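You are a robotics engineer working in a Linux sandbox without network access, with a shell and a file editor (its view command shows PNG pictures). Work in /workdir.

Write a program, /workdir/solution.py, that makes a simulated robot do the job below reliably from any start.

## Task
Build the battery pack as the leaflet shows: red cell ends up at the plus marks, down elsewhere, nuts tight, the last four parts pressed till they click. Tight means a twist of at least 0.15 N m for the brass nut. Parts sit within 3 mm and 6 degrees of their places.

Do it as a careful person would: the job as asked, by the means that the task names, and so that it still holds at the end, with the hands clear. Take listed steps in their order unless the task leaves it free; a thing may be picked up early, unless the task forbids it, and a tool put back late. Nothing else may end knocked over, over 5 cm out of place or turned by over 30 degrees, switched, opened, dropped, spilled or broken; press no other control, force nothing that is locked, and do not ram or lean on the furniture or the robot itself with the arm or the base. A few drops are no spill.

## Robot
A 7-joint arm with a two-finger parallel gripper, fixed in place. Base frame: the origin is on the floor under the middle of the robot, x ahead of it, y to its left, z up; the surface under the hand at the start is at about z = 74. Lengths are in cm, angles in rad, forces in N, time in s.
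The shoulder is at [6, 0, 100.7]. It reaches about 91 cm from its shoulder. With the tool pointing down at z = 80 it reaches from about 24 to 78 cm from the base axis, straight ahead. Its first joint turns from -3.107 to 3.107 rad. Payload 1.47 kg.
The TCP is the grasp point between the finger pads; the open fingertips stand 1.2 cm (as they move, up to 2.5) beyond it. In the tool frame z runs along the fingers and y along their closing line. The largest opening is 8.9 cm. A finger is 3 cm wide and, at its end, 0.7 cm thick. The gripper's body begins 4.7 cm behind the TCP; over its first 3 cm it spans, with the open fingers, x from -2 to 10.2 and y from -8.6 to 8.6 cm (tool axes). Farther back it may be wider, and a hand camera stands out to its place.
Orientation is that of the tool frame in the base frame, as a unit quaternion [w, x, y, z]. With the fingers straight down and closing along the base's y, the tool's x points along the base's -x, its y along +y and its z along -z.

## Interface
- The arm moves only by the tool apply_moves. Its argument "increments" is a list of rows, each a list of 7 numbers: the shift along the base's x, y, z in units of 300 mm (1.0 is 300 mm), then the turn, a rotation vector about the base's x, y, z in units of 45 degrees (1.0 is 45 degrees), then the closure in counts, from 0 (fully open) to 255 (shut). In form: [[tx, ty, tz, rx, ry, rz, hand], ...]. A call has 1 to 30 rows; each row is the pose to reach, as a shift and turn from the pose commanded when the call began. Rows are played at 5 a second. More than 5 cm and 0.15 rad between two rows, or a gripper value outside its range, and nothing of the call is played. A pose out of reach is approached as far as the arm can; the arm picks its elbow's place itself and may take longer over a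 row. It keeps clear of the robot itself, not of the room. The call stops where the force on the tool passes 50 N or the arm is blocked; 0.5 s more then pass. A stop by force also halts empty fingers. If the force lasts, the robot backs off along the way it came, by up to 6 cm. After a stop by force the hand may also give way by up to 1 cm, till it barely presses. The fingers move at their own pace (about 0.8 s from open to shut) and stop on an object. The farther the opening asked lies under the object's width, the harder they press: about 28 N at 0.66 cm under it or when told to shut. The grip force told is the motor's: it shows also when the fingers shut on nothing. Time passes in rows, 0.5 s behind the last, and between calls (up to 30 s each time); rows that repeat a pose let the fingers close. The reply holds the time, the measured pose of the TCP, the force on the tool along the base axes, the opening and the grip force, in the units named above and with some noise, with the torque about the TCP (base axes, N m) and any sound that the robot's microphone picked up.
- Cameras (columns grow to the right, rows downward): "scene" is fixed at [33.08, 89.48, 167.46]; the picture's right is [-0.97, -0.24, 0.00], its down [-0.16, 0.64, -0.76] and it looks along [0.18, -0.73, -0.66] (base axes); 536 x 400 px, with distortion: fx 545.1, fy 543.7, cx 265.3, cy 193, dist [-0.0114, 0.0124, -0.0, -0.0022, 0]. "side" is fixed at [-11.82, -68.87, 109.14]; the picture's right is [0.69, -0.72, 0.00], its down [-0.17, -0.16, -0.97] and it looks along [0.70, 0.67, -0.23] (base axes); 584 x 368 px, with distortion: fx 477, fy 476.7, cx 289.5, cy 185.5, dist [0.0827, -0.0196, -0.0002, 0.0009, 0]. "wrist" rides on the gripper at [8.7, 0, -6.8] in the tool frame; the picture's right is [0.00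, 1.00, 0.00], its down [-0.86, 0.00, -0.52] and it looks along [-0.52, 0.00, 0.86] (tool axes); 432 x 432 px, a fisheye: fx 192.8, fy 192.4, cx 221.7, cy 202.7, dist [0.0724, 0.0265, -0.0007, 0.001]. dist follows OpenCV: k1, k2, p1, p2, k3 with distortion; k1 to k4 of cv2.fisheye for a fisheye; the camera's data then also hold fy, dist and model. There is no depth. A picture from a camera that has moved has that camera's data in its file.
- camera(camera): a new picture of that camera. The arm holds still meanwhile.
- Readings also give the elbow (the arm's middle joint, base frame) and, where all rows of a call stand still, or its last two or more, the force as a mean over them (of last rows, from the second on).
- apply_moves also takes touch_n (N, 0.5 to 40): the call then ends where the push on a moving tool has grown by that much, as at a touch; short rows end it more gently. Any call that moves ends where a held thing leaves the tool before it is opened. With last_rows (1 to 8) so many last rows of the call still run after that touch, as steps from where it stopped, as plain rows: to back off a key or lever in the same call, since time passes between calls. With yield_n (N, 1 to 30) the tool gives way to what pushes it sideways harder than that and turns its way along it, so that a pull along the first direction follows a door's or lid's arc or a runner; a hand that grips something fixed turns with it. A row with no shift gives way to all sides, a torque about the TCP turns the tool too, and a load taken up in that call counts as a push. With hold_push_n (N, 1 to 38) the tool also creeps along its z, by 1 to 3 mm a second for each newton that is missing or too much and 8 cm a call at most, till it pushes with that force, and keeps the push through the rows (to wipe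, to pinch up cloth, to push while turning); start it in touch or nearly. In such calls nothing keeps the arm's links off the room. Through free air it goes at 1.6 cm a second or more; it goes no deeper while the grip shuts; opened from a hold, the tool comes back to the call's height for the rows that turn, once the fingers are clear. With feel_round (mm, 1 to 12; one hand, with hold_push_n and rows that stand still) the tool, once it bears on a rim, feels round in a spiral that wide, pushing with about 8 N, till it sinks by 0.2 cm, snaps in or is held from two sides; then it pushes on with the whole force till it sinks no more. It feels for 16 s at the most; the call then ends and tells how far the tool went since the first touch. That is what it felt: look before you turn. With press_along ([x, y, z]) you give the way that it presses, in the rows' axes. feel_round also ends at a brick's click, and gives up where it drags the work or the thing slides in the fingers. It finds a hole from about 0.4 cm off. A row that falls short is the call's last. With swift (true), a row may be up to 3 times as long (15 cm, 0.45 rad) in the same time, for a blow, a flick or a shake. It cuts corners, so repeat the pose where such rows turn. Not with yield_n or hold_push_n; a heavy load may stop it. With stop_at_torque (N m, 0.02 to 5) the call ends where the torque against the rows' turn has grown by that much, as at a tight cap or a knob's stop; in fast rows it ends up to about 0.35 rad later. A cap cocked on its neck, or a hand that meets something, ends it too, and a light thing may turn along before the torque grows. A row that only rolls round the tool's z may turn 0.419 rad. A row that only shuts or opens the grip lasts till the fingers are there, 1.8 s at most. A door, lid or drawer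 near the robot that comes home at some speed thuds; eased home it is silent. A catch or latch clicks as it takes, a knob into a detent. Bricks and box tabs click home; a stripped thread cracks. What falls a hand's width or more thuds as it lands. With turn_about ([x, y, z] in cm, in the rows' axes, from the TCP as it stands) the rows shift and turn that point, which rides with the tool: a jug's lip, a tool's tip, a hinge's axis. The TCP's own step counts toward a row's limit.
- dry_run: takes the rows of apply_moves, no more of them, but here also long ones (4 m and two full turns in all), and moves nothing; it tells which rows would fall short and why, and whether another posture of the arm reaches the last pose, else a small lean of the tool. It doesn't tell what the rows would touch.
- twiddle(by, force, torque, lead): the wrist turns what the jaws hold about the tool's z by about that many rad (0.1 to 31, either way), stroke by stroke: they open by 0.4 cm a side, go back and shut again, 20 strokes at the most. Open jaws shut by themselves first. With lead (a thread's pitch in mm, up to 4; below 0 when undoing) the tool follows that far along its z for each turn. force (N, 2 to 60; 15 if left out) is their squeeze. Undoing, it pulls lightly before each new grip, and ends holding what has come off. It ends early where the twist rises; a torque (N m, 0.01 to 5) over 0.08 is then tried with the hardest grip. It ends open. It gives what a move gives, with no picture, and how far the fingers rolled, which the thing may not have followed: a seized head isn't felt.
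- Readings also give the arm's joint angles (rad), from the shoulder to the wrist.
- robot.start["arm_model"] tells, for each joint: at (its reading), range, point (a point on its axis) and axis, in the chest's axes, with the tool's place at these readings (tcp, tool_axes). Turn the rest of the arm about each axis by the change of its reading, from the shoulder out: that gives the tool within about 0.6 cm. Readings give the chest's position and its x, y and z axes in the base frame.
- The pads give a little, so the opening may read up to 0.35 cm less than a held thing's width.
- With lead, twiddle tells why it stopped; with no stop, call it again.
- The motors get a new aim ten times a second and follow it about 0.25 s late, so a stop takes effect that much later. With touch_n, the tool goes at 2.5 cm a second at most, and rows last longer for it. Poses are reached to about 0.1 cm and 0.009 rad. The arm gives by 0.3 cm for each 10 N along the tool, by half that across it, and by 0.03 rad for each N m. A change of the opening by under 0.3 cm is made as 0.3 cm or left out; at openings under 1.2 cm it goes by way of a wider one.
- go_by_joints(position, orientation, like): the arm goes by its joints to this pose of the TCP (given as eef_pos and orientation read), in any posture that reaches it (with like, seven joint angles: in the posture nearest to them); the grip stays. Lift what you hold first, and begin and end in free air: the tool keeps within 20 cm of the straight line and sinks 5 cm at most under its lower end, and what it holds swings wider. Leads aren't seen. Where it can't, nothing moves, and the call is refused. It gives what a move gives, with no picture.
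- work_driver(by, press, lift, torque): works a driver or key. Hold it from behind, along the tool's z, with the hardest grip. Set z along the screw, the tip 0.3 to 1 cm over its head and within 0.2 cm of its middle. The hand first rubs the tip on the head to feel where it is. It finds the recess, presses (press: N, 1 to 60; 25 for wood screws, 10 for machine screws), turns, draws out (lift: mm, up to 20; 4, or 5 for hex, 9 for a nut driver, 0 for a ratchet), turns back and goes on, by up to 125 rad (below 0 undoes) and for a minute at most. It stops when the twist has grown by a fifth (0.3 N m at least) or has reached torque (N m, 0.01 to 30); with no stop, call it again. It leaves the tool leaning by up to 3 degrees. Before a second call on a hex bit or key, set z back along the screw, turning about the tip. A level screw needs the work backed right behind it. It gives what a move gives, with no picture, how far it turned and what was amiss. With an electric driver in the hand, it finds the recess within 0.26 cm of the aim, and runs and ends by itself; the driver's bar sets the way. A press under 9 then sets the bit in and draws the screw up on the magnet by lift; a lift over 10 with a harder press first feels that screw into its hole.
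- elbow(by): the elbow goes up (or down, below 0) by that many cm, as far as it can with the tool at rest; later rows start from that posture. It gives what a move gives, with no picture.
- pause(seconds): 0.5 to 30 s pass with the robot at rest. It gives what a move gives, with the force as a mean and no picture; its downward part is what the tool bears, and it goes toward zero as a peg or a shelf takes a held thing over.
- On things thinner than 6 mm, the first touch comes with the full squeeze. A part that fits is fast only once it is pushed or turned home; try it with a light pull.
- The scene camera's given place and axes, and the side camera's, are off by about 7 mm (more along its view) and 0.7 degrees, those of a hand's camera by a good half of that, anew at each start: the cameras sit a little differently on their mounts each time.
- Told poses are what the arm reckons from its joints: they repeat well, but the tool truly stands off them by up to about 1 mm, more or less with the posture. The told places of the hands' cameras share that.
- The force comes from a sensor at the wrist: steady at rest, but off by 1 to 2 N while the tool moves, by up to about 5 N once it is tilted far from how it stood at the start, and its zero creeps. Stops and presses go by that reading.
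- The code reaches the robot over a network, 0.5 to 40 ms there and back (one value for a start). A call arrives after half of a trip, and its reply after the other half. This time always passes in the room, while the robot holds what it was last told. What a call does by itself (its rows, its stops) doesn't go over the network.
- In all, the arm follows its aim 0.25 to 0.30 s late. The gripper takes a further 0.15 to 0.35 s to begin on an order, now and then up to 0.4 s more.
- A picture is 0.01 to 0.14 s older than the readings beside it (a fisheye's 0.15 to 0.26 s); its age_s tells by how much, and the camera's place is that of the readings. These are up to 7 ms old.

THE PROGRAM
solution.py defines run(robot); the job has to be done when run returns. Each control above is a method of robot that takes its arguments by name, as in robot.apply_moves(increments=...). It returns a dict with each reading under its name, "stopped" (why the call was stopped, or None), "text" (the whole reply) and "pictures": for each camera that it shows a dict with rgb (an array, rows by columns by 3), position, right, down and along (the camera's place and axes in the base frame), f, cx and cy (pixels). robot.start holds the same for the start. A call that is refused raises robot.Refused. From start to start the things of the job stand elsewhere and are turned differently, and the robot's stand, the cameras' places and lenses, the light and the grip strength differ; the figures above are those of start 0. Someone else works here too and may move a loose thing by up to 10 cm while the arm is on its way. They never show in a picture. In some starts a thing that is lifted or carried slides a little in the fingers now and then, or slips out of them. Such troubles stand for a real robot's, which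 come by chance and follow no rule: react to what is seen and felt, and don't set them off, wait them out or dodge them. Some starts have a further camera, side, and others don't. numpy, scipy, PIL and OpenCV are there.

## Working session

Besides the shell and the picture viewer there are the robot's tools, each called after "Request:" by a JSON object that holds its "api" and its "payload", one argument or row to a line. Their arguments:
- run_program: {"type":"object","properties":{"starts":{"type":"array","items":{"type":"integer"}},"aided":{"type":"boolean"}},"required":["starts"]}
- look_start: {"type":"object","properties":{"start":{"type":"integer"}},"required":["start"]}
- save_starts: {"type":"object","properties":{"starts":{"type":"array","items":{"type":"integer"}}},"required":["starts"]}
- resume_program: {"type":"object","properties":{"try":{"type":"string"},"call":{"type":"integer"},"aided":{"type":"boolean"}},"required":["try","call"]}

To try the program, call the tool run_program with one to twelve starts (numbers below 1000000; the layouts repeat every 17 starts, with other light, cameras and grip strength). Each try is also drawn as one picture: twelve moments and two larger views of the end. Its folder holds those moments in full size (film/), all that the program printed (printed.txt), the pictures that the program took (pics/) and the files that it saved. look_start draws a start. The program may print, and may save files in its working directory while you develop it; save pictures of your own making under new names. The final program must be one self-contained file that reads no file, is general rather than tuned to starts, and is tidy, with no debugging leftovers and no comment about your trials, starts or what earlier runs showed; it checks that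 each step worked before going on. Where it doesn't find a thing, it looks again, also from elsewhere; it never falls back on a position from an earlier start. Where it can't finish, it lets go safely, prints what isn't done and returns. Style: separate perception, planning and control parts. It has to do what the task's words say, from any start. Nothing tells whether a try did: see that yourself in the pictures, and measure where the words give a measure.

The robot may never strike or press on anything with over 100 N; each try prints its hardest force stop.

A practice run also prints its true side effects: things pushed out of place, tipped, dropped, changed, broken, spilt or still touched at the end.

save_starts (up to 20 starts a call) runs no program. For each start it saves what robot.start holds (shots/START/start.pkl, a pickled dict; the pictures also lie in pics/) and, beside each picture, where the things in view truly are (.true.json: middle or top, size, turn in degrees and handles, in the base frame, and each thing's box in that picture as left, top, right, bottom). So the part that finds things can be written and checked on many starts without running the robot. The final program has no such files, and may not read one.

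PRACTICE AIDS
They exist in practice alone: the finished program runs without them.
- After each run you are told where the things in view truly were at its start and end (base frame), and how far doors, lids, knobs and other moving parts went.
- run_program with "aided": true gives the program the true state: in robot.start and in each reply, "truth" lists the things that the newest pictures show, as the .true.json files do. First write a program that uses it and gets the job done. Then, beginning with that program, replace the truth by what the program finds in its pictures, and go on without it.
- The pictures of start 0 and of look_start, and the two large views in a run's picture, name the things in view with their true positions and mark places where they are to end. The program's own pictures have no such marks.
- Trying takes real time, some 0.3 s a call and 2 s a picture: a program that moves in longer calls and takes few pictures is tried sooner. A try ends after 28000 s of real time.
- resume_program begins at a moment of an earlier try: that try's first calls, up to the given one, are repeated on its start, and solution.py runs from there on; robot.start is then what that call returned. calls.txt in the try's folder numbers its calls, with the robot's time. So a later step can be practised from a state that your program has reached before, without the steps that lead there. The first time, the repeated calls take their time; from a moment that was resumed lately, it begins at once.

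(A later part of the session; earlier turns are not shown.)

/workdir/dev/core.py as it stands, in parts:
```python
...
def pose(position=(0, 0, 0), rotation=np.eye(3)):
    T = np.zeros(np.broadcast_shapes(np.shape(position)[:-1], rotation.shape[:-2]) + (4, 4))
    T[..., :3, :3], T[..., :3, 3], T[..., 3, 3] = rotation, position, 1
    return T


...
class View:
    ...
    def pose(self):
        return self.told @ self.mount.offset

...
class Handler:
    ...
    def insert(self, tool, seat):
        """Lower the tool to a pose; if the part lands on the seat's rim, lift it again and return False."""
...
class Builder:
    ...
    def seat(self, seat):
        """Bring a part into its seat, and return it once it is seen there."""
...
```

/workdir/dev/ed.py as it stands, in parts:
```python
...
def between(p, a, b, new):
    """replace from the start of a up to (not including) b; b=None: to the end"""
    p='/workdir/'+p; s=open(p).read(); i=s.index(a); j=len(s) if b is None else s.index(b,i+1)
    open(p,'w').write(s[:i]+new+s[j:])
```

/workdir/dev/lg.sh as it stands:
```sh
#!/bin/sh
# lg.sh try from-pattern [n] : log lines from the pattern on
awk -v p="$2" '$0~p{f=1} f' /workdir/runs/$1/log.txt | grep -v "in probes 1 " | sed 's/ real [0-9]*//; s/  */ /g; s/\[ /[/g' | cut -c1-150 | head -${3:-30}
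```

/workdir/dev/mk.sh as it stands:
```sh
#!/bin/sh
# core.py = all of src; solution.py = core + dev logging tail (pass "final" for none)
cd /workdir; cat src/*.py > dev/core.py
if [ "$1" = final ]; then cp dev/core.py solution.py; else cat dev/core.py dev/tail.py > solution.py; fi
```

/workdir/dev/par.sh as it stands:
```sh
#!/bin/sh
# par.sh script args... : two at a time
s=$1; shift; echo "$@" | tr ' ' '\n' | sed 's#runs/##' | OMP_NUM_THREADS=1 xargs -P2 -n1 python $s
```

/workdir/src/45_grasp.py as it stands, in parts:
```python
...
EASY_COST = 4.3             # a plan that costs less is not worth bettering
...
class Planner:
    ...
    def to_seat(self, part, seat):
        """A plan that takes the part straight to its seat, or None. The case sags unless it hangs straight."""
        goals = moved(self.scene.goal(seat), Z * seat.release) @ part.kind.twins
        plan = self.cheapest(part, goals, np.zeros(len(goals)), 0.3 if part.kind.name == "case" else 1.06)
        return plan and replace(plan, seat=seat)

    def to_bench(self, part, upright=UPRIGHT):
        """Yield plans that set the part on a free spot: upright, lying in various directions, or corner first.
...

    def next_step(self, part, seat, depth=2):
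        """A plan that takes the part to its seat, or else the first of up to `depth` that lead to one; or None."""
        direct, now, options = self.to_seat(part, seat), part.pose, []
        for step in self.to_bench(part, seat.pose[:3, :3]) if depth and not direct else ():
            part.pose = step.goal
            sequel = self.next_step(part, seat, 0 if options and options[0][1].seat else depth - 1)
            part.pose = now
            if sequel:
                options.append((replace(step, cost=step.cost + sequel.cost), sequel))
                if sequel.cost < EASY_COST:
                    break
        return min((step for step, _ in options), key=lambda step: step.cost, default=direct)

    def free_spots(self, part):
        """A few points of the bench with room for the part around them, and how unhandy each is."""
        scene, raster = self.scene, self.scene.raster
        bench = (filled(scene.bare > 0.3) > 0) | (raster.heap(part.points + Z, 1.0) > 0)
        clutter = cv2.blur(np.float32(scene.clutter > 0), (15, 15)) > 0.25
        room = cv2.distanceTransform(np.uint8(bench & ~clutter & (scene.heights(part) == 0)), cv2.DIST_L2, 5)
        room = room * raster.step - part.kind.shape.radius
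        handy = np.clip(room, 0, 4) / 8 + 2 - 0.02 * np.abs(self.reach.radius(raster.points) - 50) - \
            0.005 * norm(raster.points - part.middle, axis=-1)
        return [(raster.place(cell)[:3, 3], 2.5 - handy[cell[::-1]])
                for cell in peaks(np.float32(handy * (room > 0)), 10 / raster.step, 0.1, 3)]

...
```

```bash
cd /workdir && cat dev/ed.py && python - <<'E'
import sys; sys.path.insert(0,'dev')
from ed import *
between('src/45_grasp.py','    def next_step(','    def free_spots(','''    def next_step(self, part, seat, depth=2):
        """A plan that takes the part to its seat, or the first of up to `depth` that make that easier; or None."""
        direct, now, options = self.to_seat(part, seat), part.pose, []
        worthwhile = direct.cost - 1 if direct else np.inf
        for step in self.to_bench(part, seat.pose[:3, :3]) if depth and worthwhile > EASY_COST else ():
            part.pose = step.goal
            sequel = self.next_step(part, seat, 0 if direct or options and options[0][1].seat else depth - 1)
            part.pose = now
            if sequel and sequel.cost < worthwhile:
                options.append((replace(step, cost=step.cost + sequel.cost), sequel))
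                if sequel.cost < EASY_COST:
                    break
        return min((step for step, _ in options), key=lambda step: step.cost, default=direct)

''')
E
grep -n "def next_step" -A22 src/45_grasp.py | tail -10; sh dev/mk.sh; sh dev/par.sh dev/t_plan.py runs/037_start{86,93,94,85,88,91} runs/029_start1 runs/031_start35
```

```text
def sub(p, old, new, n=1):
    p='/workdir/'+p; s=open(p).read()
    assert s.count(old)>=1, ('missing', p, old[:60])
    assert n==0 or s.count(old)==n, ('count', s.count(old), old[:60])
    open(p,'w').write(s.replace(old,new))
def between(p, a, b, new):
    """replace from the start of a up to (not including) b; b=None: to the end"""
    p='/workdir/'+p; s=open(p).read(); i=s.index(a); j=len(s) if b is None else s.index(b,i+1)
    open(p,'w').write(s[:i]+new+s[j:])
155-
156-    def free_spots(self, part):
157-        """A few points of the bench with room for the part around them, and how unhandy each is."""
158-        scene, raster = self.scene, self.scene.raster
159-        bench = (filled(scene.bare > 0.3) > 0) | (raster.heap(part.points + Z, 1.0) > 0)
160-        clutter = cv2.blur(np.float32(scene.clutter > 0), (15, 15)) > 0.25
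161-        room = cv2.distanceTransform(np.uint8(bench & ~clutter & (scene.heights(part) == 0)), cv2.DIST_L2, 5)
162-        room = room * raster.step - part.kind.shape.radius
163-        handy = np.clip(room, 0, 4) / 8 + 2 - 0.02 * np.abs(self.reach.radius(raster.points) - 50) - \
164-            0.005 * norm(raster.points - part.middle, axis=-1)
037_start86 41s case stage c7.2 w3.4 t0/0 s28/22 > stage c4.6 w3.4 t37/53 s5/33 > c0.4 w6.0 t0/0 s20/19; fuse stage c6.1 w2.9 t0/0 s31/23 > c4.1 w2.9 t60/30 s34/2
037_start93 52s cell c2.4 w1.8 t23/23 s2/24; plate c3.1 w0.6 t9/15 s18/12; cap c1.9 w4.1 t22/22 s33/8; fuse stage c10.1 w2.9 t30/30 s39/32 > c4.1 w2.9 t60/30 s34/2
037_start94 84s plate c1.9 w4.9 t16/0 s22/14; case stage c7.3 w3.4 t0/0 s27/25 > stage c4.3 w3.4 t45/45 s31/3 > c0.4 w6.0 t0/0 s22/15; fuse stage c8.2 w2.9 t23/22 s2/29 > c4.2 w2.9 t30/60 s30/35
037_start88 27s board c4.2 w2.0 t39/45 s1/14; case stage c6.7 w3.4 t0/0 s29/22 > stage c4.3 w3.4 t37/53 s30/3 > c0.4 w6.0 t0/0 s26/15; cap c3.8 w3.1 t37/38 s2/15; fuse stage c6.1 w2.9 t0/0 s27/22 > c3.6 w2.9 t38/53 s4/35
037_start85 109s board stage c9.8 w3.4 t47/53 s1/34 > c0.3 w2.0 t15/0 s17/14; case stage c4.7 w3.4 t38/53 s32/3 > c0.4 w6.0 t0/0 s22/15; fuse stage c5.8 w2.9 t0/0 s27/23 > c3.8 w2.9 t38/53 s7/35
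029_start1 32s case stage c6.9 w3.4 t0/0 s28/22 > stage c4.3 w3.4 t37/53 s5/31 > c0.5 w6.0 t0/0 s14/19; fuse stage c5.7 w2.9 t0/0 s31/23 > c4.1 w2.9 t60/30 s34/2
037_start91 41s case stage c7.0 w3.4 t8/8 s33/23 > stage c4.3 w3.4 t45/45 s31/3 > c0.4 w6.0 t0/0 s22/20; fuse stage c5.9 w2.9 t0/0 s35/23 > c4.0 w2.9 t60/30 s36/4
031_start35 33s case stage c7.2 w3.4 t0/0 s28/26 > stage c4.3 w3.4 t45/45 s33/4 > c0.4 w6.0 t0/0 s22/18; fuse stage c5.8 w2.9 t0/0 s31/23 > c4.1 w2.9 t60/30 s34/2
```

Request:
{"api": "run_program", "payload": {
  "starts": [86,94,120,128,132,134,126,130,133,121,131,123],
  "aided": true
}}

```text
start 86: the program ran to its end; ended at 2081 s after 987 calls; force stops 1, the hardest at 50 N; side effects: none; picture: runs/040_start86/film.png
truly, at the start (base frame, cm): battery cell middle [38.4, -31.9, 77.2], turned -127.0 degrees; battery cell middle [32.3, -51.7, 77.8], turned 0.0 degrees; battery cell middle [32.3, -56.1, 77.8], turned 0.0 degrees; battery cell middle [36.7, -51.7, 77.8], turned 0.0 degrees; battery cell middle [48.6, -55.3, 77.2], turned -51.0 degrees; battery cell middle [31.7, -69.6, 77.2], turned -123.0 degrees; battery cell middle [36.7, -64.9, 77.8], turned 0.0 degrees; battery cell middle [25.3, -42.4, 77.2], turned 1.0 degrees; battery cell middle [32.3, -60.5, 77.8], turned 0.0 degrees; battery cell middle [45.1, -62.4, 77.2], turned -141.0 degrees; contact plate middle [-13.9, -43.4, 74.8], turned 119.0 degrees; brass nut middle [24.3, -67.1, 74.7], turned -69.0 degrees; brass nut middle [25.6, -58.0, 74.7], turned -32.0 degrees; circuit board middle [-2.7, -69.5, 75.2], turned 169.0 degrees; pack case middle [7.2, -39.3, 77.0], turned 1.0 degrees; blade fuse middle [26.9, -36.3, 74.4], turned -61.0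 degrees
truly, at the end (base frame, cm): battery cell middle [17.7, -51.3, 78.5], turned -154.0 degrees; battery cell middle [15.3, -53.8, 78.5], turned 61.0 degrees; battery cell middle [13.0, -53.8, 78.5], turned 54.0 degrees; battery cell middle [15.4, -51.3, 78.5], turned -17.0 degrees; battery cell middle [8.3, -51.2, 78.5], turned -134.0 degrees; battery cell middle [8.3, -53.8, 78.5], turned -85.0 degrees; battery cell middle [10.7, -51.2, 78.5], turned -4.0 degrees; battery cell middle [17.7, -53.9, 78.5], turned -72.0 degrees; battery cell middle [10.6, -53.8, 78.5], turned 65.0 degrees; battery cell middle [13.0, -51.2, 78.5], turned -139.0 degrees; contact plate middle [13.0, -52.6, 82.6], turned 180.0 degrees; brass nut middle [6.4, -52.6, 83.1], turned -36.0 degrees; brass nut middle [19.6, -52.6, 83.1], turned -90.0 degrees; circuit board middle [13.0, -52.6, 83.3], turned 180.0 degrees; pack case middle [13.0, -52.6, 81.0], turned 180.0 degrees; blade fuse middle [18.0, -52.6, 86.4], turned 180.0 degrees
The battery pack is built.

start 94: the program ran to its end; ended at 2066 s after 999 calls; force stops 0; side effects: none; picture: runs/040_start94/film.png
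truly, at the start (base frame, cm): battery cell middle [45.7, 21.5, 77.2], turned -137.0 degrees; battery cell middle [59.6, 13.4, 77.8], turned 83.0 degrees; battery cell middle [71.6, 2.8, 77.2], turned -56.0 degrees; battery cell middle [60.1, 17.8, 77.8], turned 83.0 degrees; battery cell middle [68.8, 16.7, 77.8], turned 83.0 degrees; battery cell middle [72.7, 11.8, 77.8], turned 83.0 degrees; battery cell middle [73.2, 16.2, 77.8], turned 83.0 degrees; battery cell middle [49.1, 12.1, 77.2], turned -106.0 degrees; battery cell middle [68.3, 12.4, 77.8], turned 83.0 degrees; battery cell middle [64.5, 17.3, 77.8], turned 83.0 degrees; contact plate middle [54.6, -29.4, 75.8], turned 73.0 degrees; brass nut middle [66.9, 6.0, 74.7], turned 23.0 degrees; brass nut middle [76.6, 1.3, 74.7], turned 78.0 degrees; circuit board middle [64.9, -41.1, 76.2], turned -129.0 degrees; pack case middle [46.9, -7.6, 77.0], turned 112.0 degrees; blade fuse middle [80.2, -24.8, 74.4], turned -140.0 degrees
truly, at the end (base frame, cm): battery cell middle [61.3, -11.6, 78.5], turned 133.0 degrees; battery cell middle [63.9, -9.3, 78.5], turned -56.0 degrees; battery cell middle [63.9, -2.2, 78.5], turned -117.0 degrees; battery cell middle [61.3, -4.6, 78.5], turned 59.0 degrees; battery cell middle [61.3, -7.0, 78.5], turned 70.0 degrees; battery cell middle [63.9, -7.0, 78.5], turned 27.0 degrees; battery cell middle [61.2, -9.3, 78.5], turned 66.0 degrees; battery cell middle [63.9, -11.6, 78.5], turned -65.0 degrees; battery cell middle [63.9, -4.6, 78.5], turned 35.0 degrees; battery cell middle [61.3, -2.2, 78.5], turned 94.0 degrees; contact plate middle [62.6, -7.0, 82.6], turned 90.0 degrees; brass nut middle [62.6, -0.3, 83.1], turned -145.0 degrees; brass nut middle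 [62.6, -13.5, 83.1], turned 49.0 degrees; circuit board middle [62.6, -7.0, 83.3], turned -90.0 degrees; pack case middle [62.6, -6.9, 81.0], turned -90.0 degrees; blade fuse middle [62.6, -2.0, 86.4], turned 90.0 degrees
The battery pack is built.

start 120: the program ran to its end; ended at 452 s after 226 calls; force stops 0; side effects: none; picture: runs/040_start120/film.png
truly, at the start (base frame, cm): battery cell middle [38.4, -31.9, 77.2], turned -127.0 degrees; battery cell middle [32.3, -51.7, 77.8], turned 0.0 degrees; battery cell middle [32.3, -56.1, 77.8], turned 0.0 degrees; battery cell middle [36.7, -51.7, 77.8], turned 0.0 degrees; battery cell middle [48.6, -55.3, 77.2], turned -51.0 degrees; battery cell middle [31.7, -69.6, 77.2], turned -123.0 degrees; battery cell middle [36.7, -64.9, 77.8], turned 0.0 degrees; battery cell middle [25.3, -42.4, 77.2], turned 1.0 degrees; battery cell middle [32.3, -60.5, 77.8], turned 0.0 degrees; battery cell middle [45.1, -62.4, 77.2], turned -141.0 degrees; contact plate middle [-13.9, -43.4, 74.8], turned 119.0 degrees; brass nut middle [24.3, -67.1, 74.7], turned -69.0 degrees; brass nut middle [25.6, -58.0, 74.7], turned -32.0 degrees; circuit board middle [-2.7, -69.5, 75.2], turned 169.0 degrees; pack case middle [7.2, -39.3, 77.0], turned 1.0 degrees; blade fuse middle [26.9, -36.3, 74.4], turned -61.0 degrees
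truly, at the end (base frame, cm): battery cell middle [38.4, -31.9, 77.2], turned -127.0 degrees; battery cell middle [15.3, -53.9, 78.5], turned 55.0 degrees; battery cell middle [13.0, -53.9, 78.5], turned 11.0 degrees; battery cell middle [36.7, -51.6, 77.8], turned 0.0 degrees; battery cell middle [48.6, -55.3, 77.2], turned -51.0 degrees; battery cell middle [31.7, -69.6, 77.2], turned -123.0 degrees; battery cell middle [36.7, -64.8, 77.8], turned 0.0 degrees; battery cell middle [17.7, -53.9, 78.5], turned -84.0 degrees; battery cell middle [32.3, -60.4, 77.8], turned 0.0 degrees; battery cell middle [45.1, -62.4, 77.2], turned -141.0 degrees; contact plate middle [-13.9, -43.4, 74.8], turned 119.0 degrees; brass nut middle [24.3, -67.1, 74.7], turned -69.0 degrees; brass nut middle [25.6, -58.1, 74.7], turned -35.0 degrees; circuit board middle [-2.7, -69.5, 75.2], turned 169.0 degrees; pack case middle [7.2, -39.3, 77.0], turned 1.0 degrees; blade fuse middle [26.9, -36.3, 74.4], turned -61.0 degrees
While placing cell 3 of the back row: stopped in row 5: the held thing left the tool; the commanded pose is now the measured one
While placing cell 3 of the back row: the arm fell short of its aim
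Stopped: the arm fell short of its aim. Not done: placing cell 3 of the back row, placing cell 4 of the back row, placing cell 5 o

start 128: the program ran to its end; ended at 2116 s after 994 calls; force stops 0; side effects: none; picture: runs/040_start128/film.png
truly, at the start (base frame, cm): battery cell middle [45.8, 21.5, 77.2], turned -137.0 degrees; battery cell middle [59.6, 13.4, 77.8], turned 83.0 degrees; battery cell middle [71.6, 2.8, 77.2], turned -56.0 degrees; battery cell middle [60.1, 17.8, 77.8], turned 83.0 degrees; battery cell middle [68.8, 16.7, 77.8], turned 83.0 degrees; battery cell middle [72.7, 11.8, 77.8], turned 83.0 degrees; battery cell middle [73.2, 16.2, 77.8], turned 83.0 degrees; battery cell middle [49.1, 12.1, 77.2], turned -106.0 degrees; battery cell middle [68.3, 12.3, 77.8], turned 83.0 degrees; battery cell middle [64.5, 17.2, 77.8], turned 83.0 degrees; contact plate middle [54.6, -29.4, 75.8], turned 73.0 degrees; brass nut middle [66.9, 5.9, 74.7], turned 23.0 degrees; brass nut middle [76.6, 1.2, 74.7], turned 78.0 degrees; circuit board middle [64.9, -41.1, 76.2], turned -129.0 degrees; pack case middle [46.9, -7.6, 77.0], turned 112.0 degrees; blade fuse middle [80.2, -24.8, 74.4], turned -140.0 degrees
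truly, at the end (base frame, cm): battery cell middle [61.3, -11.7, 78.5], turned 137.0 degrees; battery cell middle [63.9, -9.3, 78.5], turned -61.0 degrees; battery cell middle [63.9, -2.3, 78.5], turned -118.0 degrees; battery cell middle [61.3, -4.7, 78.5], turned 56.0 degrees; battery cell middle [61.3, -7.0, 78.5], turned 77.0 degrees; battery cell middle [63.9, -7.0, 78.5], turned 28.0 degrees; battery cell middle [61.3, -9.4, 78.5], turned 60.0 degrees; battery cell middle [63.9, -11.7, 78.5], turned -64.0 degrees; battery cell middle [63.9, -4.7, 78.5], turned 34.0 degrees; battery cell middle [61.3, -2.3, 78.5], turned 70.0 degrees; contact plate middle [62.6, -7.0, 82.6], turned 90.0 degrees; brass nut middle [62.6, -13.6, 83.1], turned 80.0 degrees; circuit board middle [62.6, -7.0, 83.3], turned -90.0 degrees; pack case middle [62.6, -7.0, 81.0], turned -90.0 degrees; blade fuse middle [62.6, -2.0, 86.4], turned 90.0 degrees; terminal guard middle [62.6, -8.2, 85.5], turned 90.0 degrees
The battery pack is built.

start 132: the program ran to its end; ended at 1199 s after 655 calls; force stops 0; side effects: none; picture: runs/040_start132/film.png
truly, at the start (base frame, cm): battery cell middle [34.2, 30.8, 77.2], turned -72.0 degrees; battery cell middle [56.7, 32.3, 77.8], turned 90.0 degrees; battery cell middle [48.8, 23.1, 77.2], turned 118.0 degrees; battery cell middle [56.7, 36.7, 77.8], turned 90.0 degrees; battery cell middle [50.9, 45.9, 77.2], turned -28.0 degrees; battery cell middle [78.1, 22.6, 77.2], turned 95.0 degrees; battery cell middle [69.9, 36.7, 77.8], turned 90.0 degrees; battery cell middle [39.6, 20.6, 77.2], turned -51.0 degrees; battery cell middle [65.5, 32.3, 77.8], turned 90.0 degrees; battery cell middle [57.4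, 41.5, 77.2], turned 64.0 degrees; contact plate middle [63.5, -16.2, 76.0], turned -126.0 degrees; brass nut middle [64.4, 11.6, 74.7], turned -105.0 degrees; brass nut middle [66.2, 24.3, 74.7], turned -1.0 degrees; circuit board middle [75.5, -1.7, 75.0], turned -21.0 degrees; pack case middle [43.7, 1.3, 77.0], turned 97.0 degrees; blade fuse middle [44.5, -17.1, 74.4], turned 137.0 degrees
truly, at the end (base frame, cm): battery cell middle [56.3, 13.0, 78.5], turned -108.0 degrees; battery cell middle [58.9, 15.3, 78.5], turned 146.0 degrees; battery cell middle [58.8, 17.7, 78.5], turned 29.0 degrees; battery cell middle [56.2, 15.3, 78.5], turned 55.0 degrees; battery cell middle [62.3, 71.0, 74.9], turned -103.0 degrees; battery cell middle [58.8, 8.3, 78.5], turned -86.0 degrees; battery cell middle [56.2, 10.6, 78.5], turned 85.0 degrees; battery cell middle [58.9, 13.0, 78.5], turned 12.0 degrees; battery cell middle [58.8, 10.6, 78.5], turned 145.0 degrees; battery cell middle [56.2, 17.7, 78.5], turned 8.0 degrees; contact plate middle [36.6, -39.6, 74.8], turned 90.0 degrees; brass nut middle [64.4, 11.6, 74.7], turned -105.0 degrees; brass nut middle [66.2, 24.3, 74.7], turned -1.0 degrees; circuit board middle [75.5, -1.7, 75.0], turned -21.0 degrees; pack case middle [43.7, 1.3, 77.0], turned 97.0 degrees; blade fuse middle [44.5, -17.1, 74.4], turned 137.0 degrees
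While placing cell 5 of the back row: stopped in row 4: the held thing left the tool; the commanded pose is now the measured one
While placing cell 2 of the front row: stopped in row 4: the held thing left the tool; the commanded pose is now the measured one
While placing cell 5 of the front row: stopped in row 5: the held thing left the tool; the commanded pose is now the measured one
Stopped: no cell was found. Not done: placing cell 5 of the front row, placing the contact plate, screwing on the left nut, screwi

start 134: the program ran to its end; ended at 2134 s after 1028 calls; force stops 0; side effects: none; picture: runs/040_start134/film.png
truly, at the start (base frame, cm): battery cell middle [47.8, 39.5, 77.2], turned -97.0 degrees; battery cell middle [61.7, 27.3, 77.8], turned 90.0 degrees; battery cell middle [67.9, 22.9, 77.2], turned 62.0 degrees; battery cell middle [61.7, 31.7, 77.8], turned 90.0 degrees; battery cell middle [57.0, 40.2, 77.2], turned -119.0 degrees; battery cell middle [80.3, 14.1, 77.2], turned -64.0 degrees; battery cell middle [74.9, 31.7, 77.8], turned 90.0 degrees; battery cell middle [53.1, 19.0, 77.2], turned 55.0 degrees; battery cell middle [70.5, 27.3, 77.8], turned 90.0 degrees; battery cell middle [66.1, 35.0, 77.2], turned -54.0 degrees; contact plate middle [73.8, -11.7, 75.4], turned 135.0 degrees; brass nut middle [73.7, 21.9, 74.7], turned -34.0 degrees; brass nut middle [75.9, 11.9, 74.7], turned 118.0 degrees; circuit board middle [76.6, -26.6, 75.8], turned 135.0 degrees; pack case middle [45.5, -15.9, 77.0], turned 58.0 degrees; blade fuse middle [50.8, 9.3, 74.4], turned 81.0 degrees
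truly, at the end (base frame, cm): battery cell middle [61.2, 3.3, 78.5], turned -116.0 degrees; battery cell middle [63.8, 10.4, 78.5], turned 150.0 degrees; battery cell middle [63.8, 8.0, 78.5], turned 134.0 degrees; battery cell middle [61.3, 10.4, 78.5], turned 56.0 degrees; battery cell middle [61.3, 8.0, 78.5], turned -101.0 degrees; battery cell middle [63.8, 3.3, 78.5], turned -21.0 degrees; battery cell middle [61.3, 5.7, 78.5], turned 103.0 degrees; battery cell middle [63.8, 12.7, 78.5], turned -34.0 degrees; battery cell middle [63.9, 5.7, 78.5], turned 164.0 degrees; battery cell middle [61.3, 12.7, 78.5], turned -79.0 degrees; contact plate middle [62.6, 8.0, 82.6], turned -90.0 degrees; brass nut middle [62.6, 1.4, 83.1], turned 1.0 degrees; brass nut middle [62.6, 14.6, 83.1], turned 4.0 degrees; circuit board middle [62.6, 8.0, 83.3], turned -90.0 degrees; pack case middle [62.6, 8.0, 81.0], turned -90.0 degrees; blade fuse middle [62.6, 13.1, 86.4], turned 90.0 degrees
While placing cell 5 of the front row: stopped in row 5: the held thing left the tool; the commanded pose is now the measured one
The battery pack is built.

start 126: the program ran to its end; ended at 1875 s after 1393 calls; force stops 0; side effects: none; picture: runs/040_start126/film.png
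truly, at the start (base frame, cm): battery cell middle [42.1, 41.6, 77.2], turned -94.0 degrees; battery cell middle [56.7, 32.3, 77.8], turned 90.0 degrees; battery cell middle [73.8, 24.7, 77.2], turned -55.0 degrees; battery cell middle [56.7, 36.7, 77.8], turned 90.0 degrees; battery cell middle [54.2, 43.1, 77.2], turned -136.0 degrees; battery cell middle [68.3, 26.0, 77.2], turned -41.0 degrees; battery cell middle [69.9, 36.7, 77.8], turned 90.0 degrees; battery cell middle [41.8, 26.4, 77.2], turned 162.0 degrees; battery cell middle [65.5, 32.3, 77.8], turned 90.0 degrees; battery cell middle [69.0, 42.5, 77.2], turned 13.0 degrees; contact plate middle [59.9, -16.5, 75.2], turned 71.0 degrees; brass nut middle [60.3, 26.4, 74.7], turned -106.0 degrees; brass nut middle [64.9, 17.9, 74.7], turned -177.0 degrees; circuit board middle [74.1, -20.7, 75.8], turned 29.0 degrees; pack case middle [45.5, -8.3, 77.0], turned 86.0 degrees; blade fuse middle [76.0, 4.5, 74.4], turned 36.0 degrees
truly, at the end (base frame, cm): battery cell middle [56.3, 8.3, 78.5], turned 169.0 degrees; battery cell middle [58.9, 15.4, 78.5], turned 146.0 degrees; battery cell middle [58.9, 13.0, 78.5], turned 34.0 degrees; battery cell middle [56.3, 15.3, 78.5], turned 92.0 degrees; battery cell middle [56.3, 17.7, 78.5], turned -169.0 degrees; battery cell middle [58.9, 17.7, 78.5], turned -115.0 degrees; battery cell middle [56.3, 10.6, 78.5], turned 111.0 degrees; battery cell middle [59.0, 8.3, 78.5], turned -146.0 degrees; battery cell middle [58.9, 10.6, 78.5], turned 170.0 degrees; battery cell middle [56.4, 13.0, 78.5], turned 21.0 degrees; contact plate middle [60.2, -16.5, 75.2], turned 71.0 degrees; brass nut middle [60.3, 26.4, 74.7], turned -106.0 degrees; brass nut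 middle [64.9, 17.9, 74.7], turned -177.0 degrees; circuit board middle [72.3, -24.2, 75.2], turned 17.0 degrees; pack case middle [45.5, -8.3, 77.0], turned 86.0 degrees; blade fuse middle [76.0, 4.5, 74.4], turned 36.0 degrees
While placing the contact plate: the plate does not go in
While placing the contact plate: the plate does not go in
While placing the contact plate: the plate does not go in
While placing the contact plate: the plate does not go in
While placing the contact plate: the plate does not go in
While placing the contact plate: the plate does not go in
While placing the contact plate: the plate does not go in
Stopped: dev abort. Not done: placing the contact plate, screwing on the left nut, screwing on the right nut, tightening the nuts,

start 130: the program ran to its end; ended at 2215 s after 1081 calls; force stops 0; side effects: none; picture: runs/040_start130/film.png
truly, at the start (base frame, cm): battery cell middle [44.5, 12.1, 77.2], turned -24.0 degrees; battery cell middle [56.7, 12.3, 77.8], turned 90.0 degrees; battery cell middle [61.1, 12.3, 77.8], turned 90.0 degrees; battery cell middle [56.7, 16.7, 77.8], turned 90.0 degrees; battery cell middle [55.0, 25.3, 77.2], turned -46.0 degrees; battery cell middle [78.9, -1.9, 77.2], turned -14.0 degrees; battery cell middle [69.9, 16.7, 77.8], turned 90.0 degrees; battery cell middle [44.9, 4.2, 77.2], turned -45.0 degrees; battery cell middle [65.5, 12.3, 77.8], turned 90.0 degrees; battery cell middle [59.4, 26.7, 77.2], turned -163.0 degrees; contact plate middle [63.8, -37.2, 76.2], turned 47.0 degrees; brass nut middle [70.9, 6.3, 74.7], turned -40.0 degrees; brass nut middle [64.3, 0.8, 74.7], turned -154.0 degrees; circuit board middle [73.1, -15.8, 74.6], turned -10.0 degrees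; pack case middle [43.2, -25.0, 77.0], turned -137.0 degrees; blade fuse middle [68.3, 24.7, 74.4], turned -172.0 degrees
truly, at the end (base frame, cm): battery cell middle [56.3, -2.3, 78.5], turned -19.0 degrees; battery cell middle [58.8, -4.6, 78.5], turned 34.0 degrees; battery cell middle [58.9, -7.0, 78.5], turned -12.0 degrees; battery cell middle [56.3, -4.6, 78.5], turned 69.0 degrees; battery cell middle [56.2, -7.0, 78.5], turned -95.0 degrees; battery cell middle [58.9, -11.7, 78.5], turned 50.0 degrees; battery cell middle [56.3, -9.3, 78.5], turned 65.0 degrees; battery cell middle [58.9, -2.3, 78.5], turned -101.0 degrees; battery cell middle [58.9, -9.3, 78.5], turned -11.0 degrees; battery cell middle [56.2, -11.7, 78.5], turned 109.0 degrees; contact plate middle [57.6, -7.0, 82.6], turned 90.0 degrees; brass nut middle [57.6, -0.4, 83.1], turned 28.0 degrees; brass nut middle [57.6, -13.6, 83.1], turned 82.0 degrees; circuit board middle [57.6, -7.0, 83.3], turned -90.0 degrees; pack case middle [57.6, -7.0, 81.0], turned -90.0 degrees; blade fuse middle [57.6, -2.1, 86.4], turned -90.0 degrees
While placing the left nut: stopped in row 6: the held thing left the tool; the commanded pose is now the measured one
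While placing the left nut: the fingers did not get hold of the nut
While placing the right nut: the fingers did not get hold of the nut
The battery pack is built.

start 133: the program ran to its end; ended at 2227 s after 1076 calls; force stops 0; side effects: none; picture: runs/040_start133/film.png
truly, at the start (base frame, cm): battery cell middle [40.4, 20.6, 77.2], turned 85.0 degrees; battery cell middle [56.7, 27.3, 77.8], turned 90.0 degrees; battery cell middle [48.3, 17.7, 77.2], turned -21.0 degrees; battery cell middle [56.7, 31.7, 77.8], turned 90.0 degrees; battery cell middle [57.4, 37.4, 77.2], turned 18.0 degrees; battery cell middle [75.9, 21.0, 77.2], turned -11.0 degrees; battery cell middle [69.9, 31.7, 77.8], turned 90.0 degrees; battery cell middle [52.1, 21.6, 77.2], turned 164.0 degrees; battery cell middle [65.5, 27.3, 77.8], turned 90.0 degrees; battery cell middle [61.1, 31.7, 77.8], turned 90.0 degrees; contact plate middle [66.6, -12.8, 76.4], turned -98.0 degrees; brass nut middle [67.4, 18.6, 74.7], turned 68.0 degrees; brass nut middle [74.9, 4.8, 74.7], turned -46.0 degrees; circuit board middle [66.4, 5.6, 76.3], turned -16.0 degrees; pack case middle [45.9, -9.3, 77.0], turned -88.0 degrees; blade fuse middle [45.5, 11.5, 74.4], turned 31.0 degrees
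truly, at the end (base frame, cm): battery cell middle [58.9, 3.4, 78.5], turned 117.0 degrees; battery cell middle [58.9, 10.4, 78.5], turned 147.0 degrees; battery cell middle [58.9, 12.8, 78.5], turned -117.0 degrees; battery cell middle [56.3, 10.4, 78.5], turned 76.0 degrees; battery cell middle [56.3, 3.4, 78.5], turned -85.0 degrees; battery cell middle [56.3, 12.8, 78.5], turned -18.0 degrees; battery cell middle [56.3, 5.8, 78.5], turned 89.0 degrees; battery cell middle [58.9, 8.1, 78.5], turned -128.0 degrees; battery cell middle [58.9, 5.8, 78.5], turned 153.0 degrees; battery cell middle [56.3, 8.1, 78.5], turned 73.0 degrees; contact plate middle [57.6, 8.1, 82.6], turned 90.0 degrees; brass nut middle [57.6, 14.7, 83.1], turned -41.0 degrees; brass nut middle [57.6, 1.5, 83.1], turned 28.0 degrees; circuit board middle [57.6, 8.1, 83.3], turned 90.0 degrees; pack case middle [57.6, 8.1, 81.0], turned -90.0 degrees; blade fuse middle [57.6, 13.1, 86.4], turned 90.0 degrees
While placing the case: stopped in row 16: the held thing left the tool; the commanded pose is now the measured one
The battery pack is built.

start 121: the program ran to its end; ended at 2083 s after 1001 calls; force stops 0; side effects: none; picture: runs/040_start121/film.png
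truly, at the start (base frame, cm): battery cell middle [42.6, 28.1, 77.2], turned -19.0 degrees; battery cell middle [58.6, 13.7, 77.8], turned 95.0 degrees; battery cell middle [63.0, 14.0, 77.8], turned 95.0 degrees; battery cell middle [58.3, 18.1, 77.8], turned 95.0 degrees; battery cell middle [65.6, 26.6, 77.2], turned 83.0 degrees; battery cell middle [71.8, 14.8, 77.8], turned 95.0 degrees; battery cell middle [71.4, 19.2, 77.8], turned 95.0 degrees; battery cell middle [39.5, 20.7, 77.2], turned 18.0 degrees; battery cell middle [67.4, 14.4, 77.8], turned 95.0 degrees; battery cell middle [61.6, 33.1, 77.2], turned -159.0 degrees; contact plate middle [68.9, -30.8, 75.4], turned 21.0 degrees; brass nut middle [67.5, 6.7, 74.7], turned -24.0 degrees; brass nut middle [70.8, 1.9, 74.7], turned 21.0 degrees; circuit board middle [75.9, -17.7, 75.9], turned -114.0 degrees; pack case middle [36.7, -6.8, 77.0], turned 115.0 degrees; blade fuse middle [77.2, -9.1, 74.4], turned -134.0 degrees
truly, at the end (base frame, cm): battery cell middle [56.3, -2.0, 78.5], turned -85.0 degrees; battery cell middle [58.9, 0.3, 78.5], turned 156.0 degrees; battery cell middle [58.9, 2.7, 78.5], turned 20.0 degrees; battery cell middle [56.3, 0.3, 78.5], turned 79.0 degrees; battery cell middle [56.3, 2.7, 78.5], turned 78.0 degrees; battery cell middle [58.9, -2.0, 78.5], turned 34.0 degrees; battery cell middle [56.3, -4.3, 78.5], turned 63.0 degrees; battery cell middle [58.9, -6.7, 78.5], turned 49.0 degrees; battery cell middle [58.9, -4.4, 78.5], turned -11.0 degrees; battery cell middle [56.3, -6.7, 78.5], turned 109.0 degrees; contact plate middle [57.7, -2.0, 82.6], turned -90.0 degrees; brass nut middle [57.6, 4.6, 83.1], turned -52.0 degrees; brass nut middle [57.6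, -8.6, 83.1], turned -38.0 degrees; circuit board middle [57.7, -2.0, 83.3], turned -90.0 degrees; pack case middle [57.6, -2.0, 81.0], turned -90.0 degrees; blade fuse middle [57.6, 3.0, 86.4], turned -90.0 degrees
While placing the case: stopped in row 3: the held thing left the tool; the commanded pose is now the measured one
The battery pack is built.

start 131: the program ran to its end; ended at 2005 s after 989 calls; force stops 0; side effects: none; picture: runs/040_start131/film.png
truly, at the start (base frame, cm): battery cell middle [30.1, 13.3, 77.2], turned 171.0 degrees; battery cell middle [56.7, 17.3, 77.8], turned 90.0 degrees; battery cell middle [61.9, 10.8, 77.2], turned 66.0 degrees; battery cell middle [56.7, 21.7, 77.8], turned 90.0 degrees; battery cell middle [61.4, 26.1, 77.2], turned 79.0 degrees; battery cell middle [73.5, 4.7, 77.2], turned -81.0 degrees; battery cell middle [69.9, 21.7, 77.8], turned 90.0 degrees; battery cell middle [46.0, 0.5, 77.2], turned -141.0 degrees; battery cell middle [65.5, 17.3, 77.8], turned 90.0 degrees; battery cell middle [61.1, 21.7, 77.8], turned 90.0 degrees; contact plate middle [64.0, -19.9, 76.3], turned -99.0 degrees; brass nut middle [70.0, 9.1, 74.7], turned 82.0 degrees; brass nut middle [66.6, 0.6, 74.7], turned 73.0 degrees; circuit board middle [71.7, -24.0, 76.2], turned 77.0 degrees; pack case middle [53.1, -28.6, 79.0], turned -93.0 degrees; blade fuse middle [64.9, 36.1, 74.4], turned -46.0 degrees
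truly, at the end (base frame, cm): battery cell middle [56.2, -6.6, 78.5], turned 94.0 degrees; battery cell middle [58.8, 0.4, 78.5], turned 146.0 degrees; battery cell middle [58.8, -1.9, 78.5], turned -38.0 degrees; battery cell middle [56.3, 0.4, 78.5], turned 67.0 degrees; battery cell middle [56.2, -2.0, 78.5], turned 54.0 degrees; battery cell middle [58.8, -6.6, 78.5], turned -32.0 degrees; battery cell middle [56.2, -4.3, 78.5], turned 79.0 degrees; battery cell middle [58.8, 2.8, 78.5], turned 154.0 degrees; battery cell middle [58.8, -4.3, 78.5], turned -11.0 degrees; battery cell middle [56.2, 2.8, 78.5], turned 95.0 degrees; contact plate middle [57.6, -1.9, 82.6], turned -90.0 degrees; brass nut middle [57.6, -8.5, 83.1], turned -21.0 degrees; brass nut middle [57.6, 4.6, 83.1], turned 26.0 degrees; circuit board middle [57.6, -1.9, 83.3], turned 89.0 degrees; pack case middle [57.6, -2.0, 81.0], turned -90.0 degrees; blade fuse middle [57.5, 3.1, 86.4], turned -90.0 degrees
While placing the case: stopped in row 6: the held thing left the tool; the commanded pose is now the measured one
The battery pack is built.

start 123: the program ran to its end; ended at 2239 s after 1102 calls; force stops 0; side effects: none; picture: runs/040_start123/film.png
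truly, at the start (base frame, cm): battery cell middle [38.9, 35.4, 77.2], turned 83.0 degrees; battery cell middle [59.0, 30.2, 77.8], turned 90.0 degrees; battery cell middle [63.4, 30.2, 77.8], turned 90.0 degrees; battery cell middle [58.9, 34.6, 77.8], turned 90.0 degrees; battery cell middle [59.3, 43.5, 77.2], turned 53.0 degrees; battery cell middle [72.2, 30.2, 77.8], turned 90.0 degrees; battery cell middle [72.1, 34.6, 77.8], turned 90.0 degrees; battery cell middle [37.3, 19.5, 77.2], turned -90.0 degrees; battery cell middle [67.8, 30.2, 77.8], turned 90.0 degrees; battery cell middle [63.3, 34.6, 77.8], turned 90.0 degrees; contact plate middle [71.6, -0.7, 76.1], turned 172.0 degrees; brass nut middle [70.1, 24.4, 74.7], turned 137.0 degrees; brass nut middle [72.2, 18.7, 74.7], turned 96.0 degrees; circuit board middle [71.5, 17.0, 75.8], turned -1.0 degrees; pack case middle [50.9, -19.2, 77.0], turned 40.0 degrees; blade fuse middle [47.0, 18.9, 74.4], turned -117.0 degrees
truly, at the end (base frame, cm): battery cell middle [56.3, 13.0, 78.5], turned 47.0 degrees; battery cell middle [58.9, 15.4, 78.5], turned 146.0 degrees; battery cell middle [58.9, 17.8, 78.5], turned -12.0 degrees; battery cell middle [56.3, 15.4, 78.5], turned 73.0 degrees; battery cell middle [56.3, 8.4, 78.5], turned -50.0 degrees; battery cell middle [56.3, 17.8, 78.5], turned 69.0 degrees; battery cell middle [56.3, 10.7, 78.5], turned 86.0 degrees; battery cell middle [58.8, 13.1, 78.5], turned -32.0 degrees; battery cell middle [58.9, 10.8, 78.5], turned 147.0 degrees; battery cell middle [58.9, 8.4, 78.5], turned 146.0 degrees; contact plate middle [57.6, 13.1, 82.6], turned -91.0 degrees; brass nut middle [57.6, 6.5, 83.1], turned 119.0 degrees; circuit board middle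 [57.6, 13.1, 83.3], turned -91.0 degrees; pack case middle [57.6, 13.1, 81.0], turned -90.0 degrees; blade fuse middle [57.6, 18.0, 86.4], turned 90.0 degrees; terminal guard middle [57.6, 11.9, 85.5], turned -90.0 degrees
The battery pack is built.
```

```bash
cd /workdir
sh dev/lg.sh 040_start120 "left the tool" 30; echo; grep -n "EVENT" runs/040_start86/log.txt | cut -c1-200; echo; sh dev/lg.sh 040_start126 "plate" 45
```

```text
 270 #41 EVENT None stopped in row 5: the held thing left the tool; the commanded pose is now the measured one [30.64 -55.72 94.5 ] [-0.3 0.1 0.7] 0.0
 270 #41 nohold 1.82 0.0 255 [30.64 -55.72 94.5 ]
 272 #41 PRINT While placing cell 3 of the back row: stopped in row 5: the held thing left the tool; the commanded pose is now the measured one 
 288 #44 NEW cell [27.57 -57.47 74.9 ] t90 err[0.07 0.03 -0. ] dt-0 s0.90
 300 #44 unwound [-1.9 0.36 0.9 ] [-1.13 0.24 -0.03]
 315 #47 seen cell [27.59 -57.48 74.9 ] t90 err[0.09 0.02 -0. ] dt-0 s0.93
 315 #47 STAGE cell c7.9 w1.8 tilt 15/15 to [54.2 -22.95 74.9 ]
 368 #49 hand d[0.03 -0.01 0.13 -0. -0.03 -0. ] t89 err[0.01 0. -0.03] dt1 w 1.81
 394 #52 seen cell [54.33 -22.93 74.9 ] t90 err[0.03 0.07 -0. ] dt0 s0.96
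 407 #55 seen cell [54.34 -22.93 74.9 ] t90 err[0.04 0.07 -0. ] dt0 s0.97
 407 #55 transfer cell c3.5 w1.8 tilt 60/30 to [13.02 -53.87 79.82]
 438 #57 hand d[-0.02 -0. 0.19 0. -0. -0. ] t0 err[0.15 -0.01 -0.08] dt0 w 1.81
 449 #57 SHORT row 6 (row 6: joint 6 at its end (1 is at the shoulder); short by 0.5 cm and 0.017 rad) [11.14 -53.95 96.97] [-1.78 1.08 1.03 0.59 2.46
 449 #57 PRINT While placing cell 3 of the back row: the arm fell short of its aim 
 451 #57 SHORT row 2 (row 2: joint 6 at its end (1 is at the shoulder); short by 1.8 cm and 0.07 rad) [11.21 -53.75 97.71] [-1.68 1.06 0.74 0.49 2.66 
 451 #57 PRINT Stopped: the arm fell short of its aim. Not done: placing cell 3 of the back row, placing cell 4 of the back row, placing cell 5 of the
 452 #57 SHORT row 1 (row 1: joint 6 at its end (1 is at the shoulder); short by 2.1 cm and 0.0 rad) [11.14 -53.56 98.65] [-1.67 1.04 0.67 0.47 2.73 -
 452 #57 END

77:1518 #149   EVENT snap None [ 12.95 -52.59  86.42] [ 0.4 -5.  29.1] 0.0
92:1778 #176   EVENT snap None [ 12.64 -52.51  88.43] [-0.4 -0.5 19.7] 0.0
100:1875 #187   EVENT snap None [ 11.76 -52.56  88.77] [-2.2  0.3 18.3] 0.0
111:2060 #206   EVENT snap stopped in row 1: the force on the tool passed its limit at 50 N (the readings are from after the stop); the c [ 17.96 -52.53  90.51] [ 0.3 -0.9  0.2] 0.0

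 744 #104 seen plate [59.96 -16.47 74.84] t4 err[0.06 0.03 -0.36] dt-3 s0.89
 744 #104 transfer plate c1.5 w4.9 tilt 4/0 to [57.56 13.18 81.16]
 778 #106 BLOCKED [0.02 0.02 1.09] [0.1 -0.1 -0.3]
 783 #107 BLOCKED [-0.01 -0. 1.02] [-0.1 0. -0.2]
 788 #108 BLOCKED [0.01 -0.02 0.98] [-2.4 -0.4 -1.1]
 794 #108 BLOCKED [0.03 -0.11 1.13] [-0.2 -0.7 -0.3]
 800 #108 BLOCKED [0.04 -0.11 1.14] [0.5 -0.8 -0.4]
 804 #108 BLOCKED [-0.12 -0.03 1.04] [2.3 -0.3 -0.7]
 810 #108 BLOCKED [-0.03 0.04 1.05] [0.1 -0.3 -0.2]
 815 #108 BLOCKED [-0.02 0.03 1.04] [0.1 -0.4 -0.2]
 820 #109 BLOCKED [0.02 -0.02 1.25] [-2.4 -0.9 -0.7]
 826 #109 BLOCKED [-0.03 -0.16 1.22] [-2.5 -1.4 -1.2]
 832 #109 BLOCKED [0.04 -0.27 1.12] [-1.6 -2.6 -0.9]
 836 #109 BLOCKED [0.24 -0.27 1.02] [-1.2 -4.4 -1.1]
 840 #109 BLOCKED [0.29 -0.15 1.13] [0.5 -4.7 -1.2]
 846 #109 BLOCKED [0.17 0.05 1.07] [2.3 -1.9 -1.1]
 851 #109 BLOCKED [-0.08 -0.04 1. ] [2.3 1.5 -0.9]
 857 #109 BLOCKED [0.01 0.08 1.04] [0.1 0. -0.2]
 862 #109 BLOCKED [-0.02 0.07 1.41] [-0.1 0.4 0.1]
 868 #109 BLOCKED [-0.12 0.05 0.96] [-2.7 -0.4 -0.9]
 884 #110 PRINT While placing the contact plate: the plate does not go in 
 898 #113 seen plate [59.92 -16.48 74.84] t4 err[0.12 0.02 -0.36] dt-3 s0.89
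 912 #116 seen plate [59.96 -16.48 74.83] t3 err[0.16 0.02 -0.37] dt-4 s0.87
 912 #116 transfer plate c1.5 w4.9 tilt 3/0 to [57.56 13.18 81.16]
 939 #118 BLOCKED [-0.02 0.06 1.08] [0. -0.3 -0.5]
 944 #119 BLOCKED [0.04 -0.02 1.13] [0.1 -0.2 -0.3]
 951 #120 BLOCKED [0. 0.01 1.02] [-2.7 -0.4 -1.1]
 957 #120 BLOCKED [0.03 -0.07 1.16] [-0.4 -0.5 -0.2]
 962 #120 BLOCKED [0.02 -0.06 1.38] [0. -0.8 -0.4]
 967 #120 BLOCKED [0.02 0.02 1.06] [2.5 -0.4 -0.7]
 971 #120 BLOCKED [-0.06 -0.05 1.02] [2.1 1.8 -1.1]
 977 #120 BLOCKED [0.01 -0.02 1.06] [0. 0. -0.3]
 983 #121 BLOCKED [-0.07 0.01 1.08] [-2.4 -0.8 -1.2]
 989 #121 BLOCKED [-0.07 -0.11 1.16] [-2.8 -1.2 -1.3]
 995 #121 BLOCKED [-0. -0.23 1.16] [-0.5 -0.4 -0.2]
 998 #121 BLOCKED [0.17 -0.21 1.11] [0.2 -2.7 -0.8]
1005 #121 BLOCKED [0.17 -0.1 1.08] [0.5 -1. 0.1]
1010 #121 BLOCKED [-0.12 0.02 1.06] [2. 0.3 -0.6]
1016 #121 BLOCKED [0.01 -0.03 1.01] [1.9 2.8 -1.5]
1021 #121 BLOCKED [0.05 0.14 1.26] [-0.1 -0.1 -0.3]
1026 #121 BLOCKED [-0.04 0.12 1.6 ] [-0.3 0.1 -0.2]
1033 #121 BLOCKED [-0.03 0.02 1.05] [-2.6 -0.3 -1. ]
1050 #122 PRINT While placing the contact plate: the plate does not go in 
1063 #125 LOST board [73.77 -21.03 74.82] t10 err[0.37 1.67 -0.78] dt0
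1063 #125 seen plate [60.03 -16.52 74.85] t4 err[0.13 0.08 -0.35] dt-4 s0.88
```

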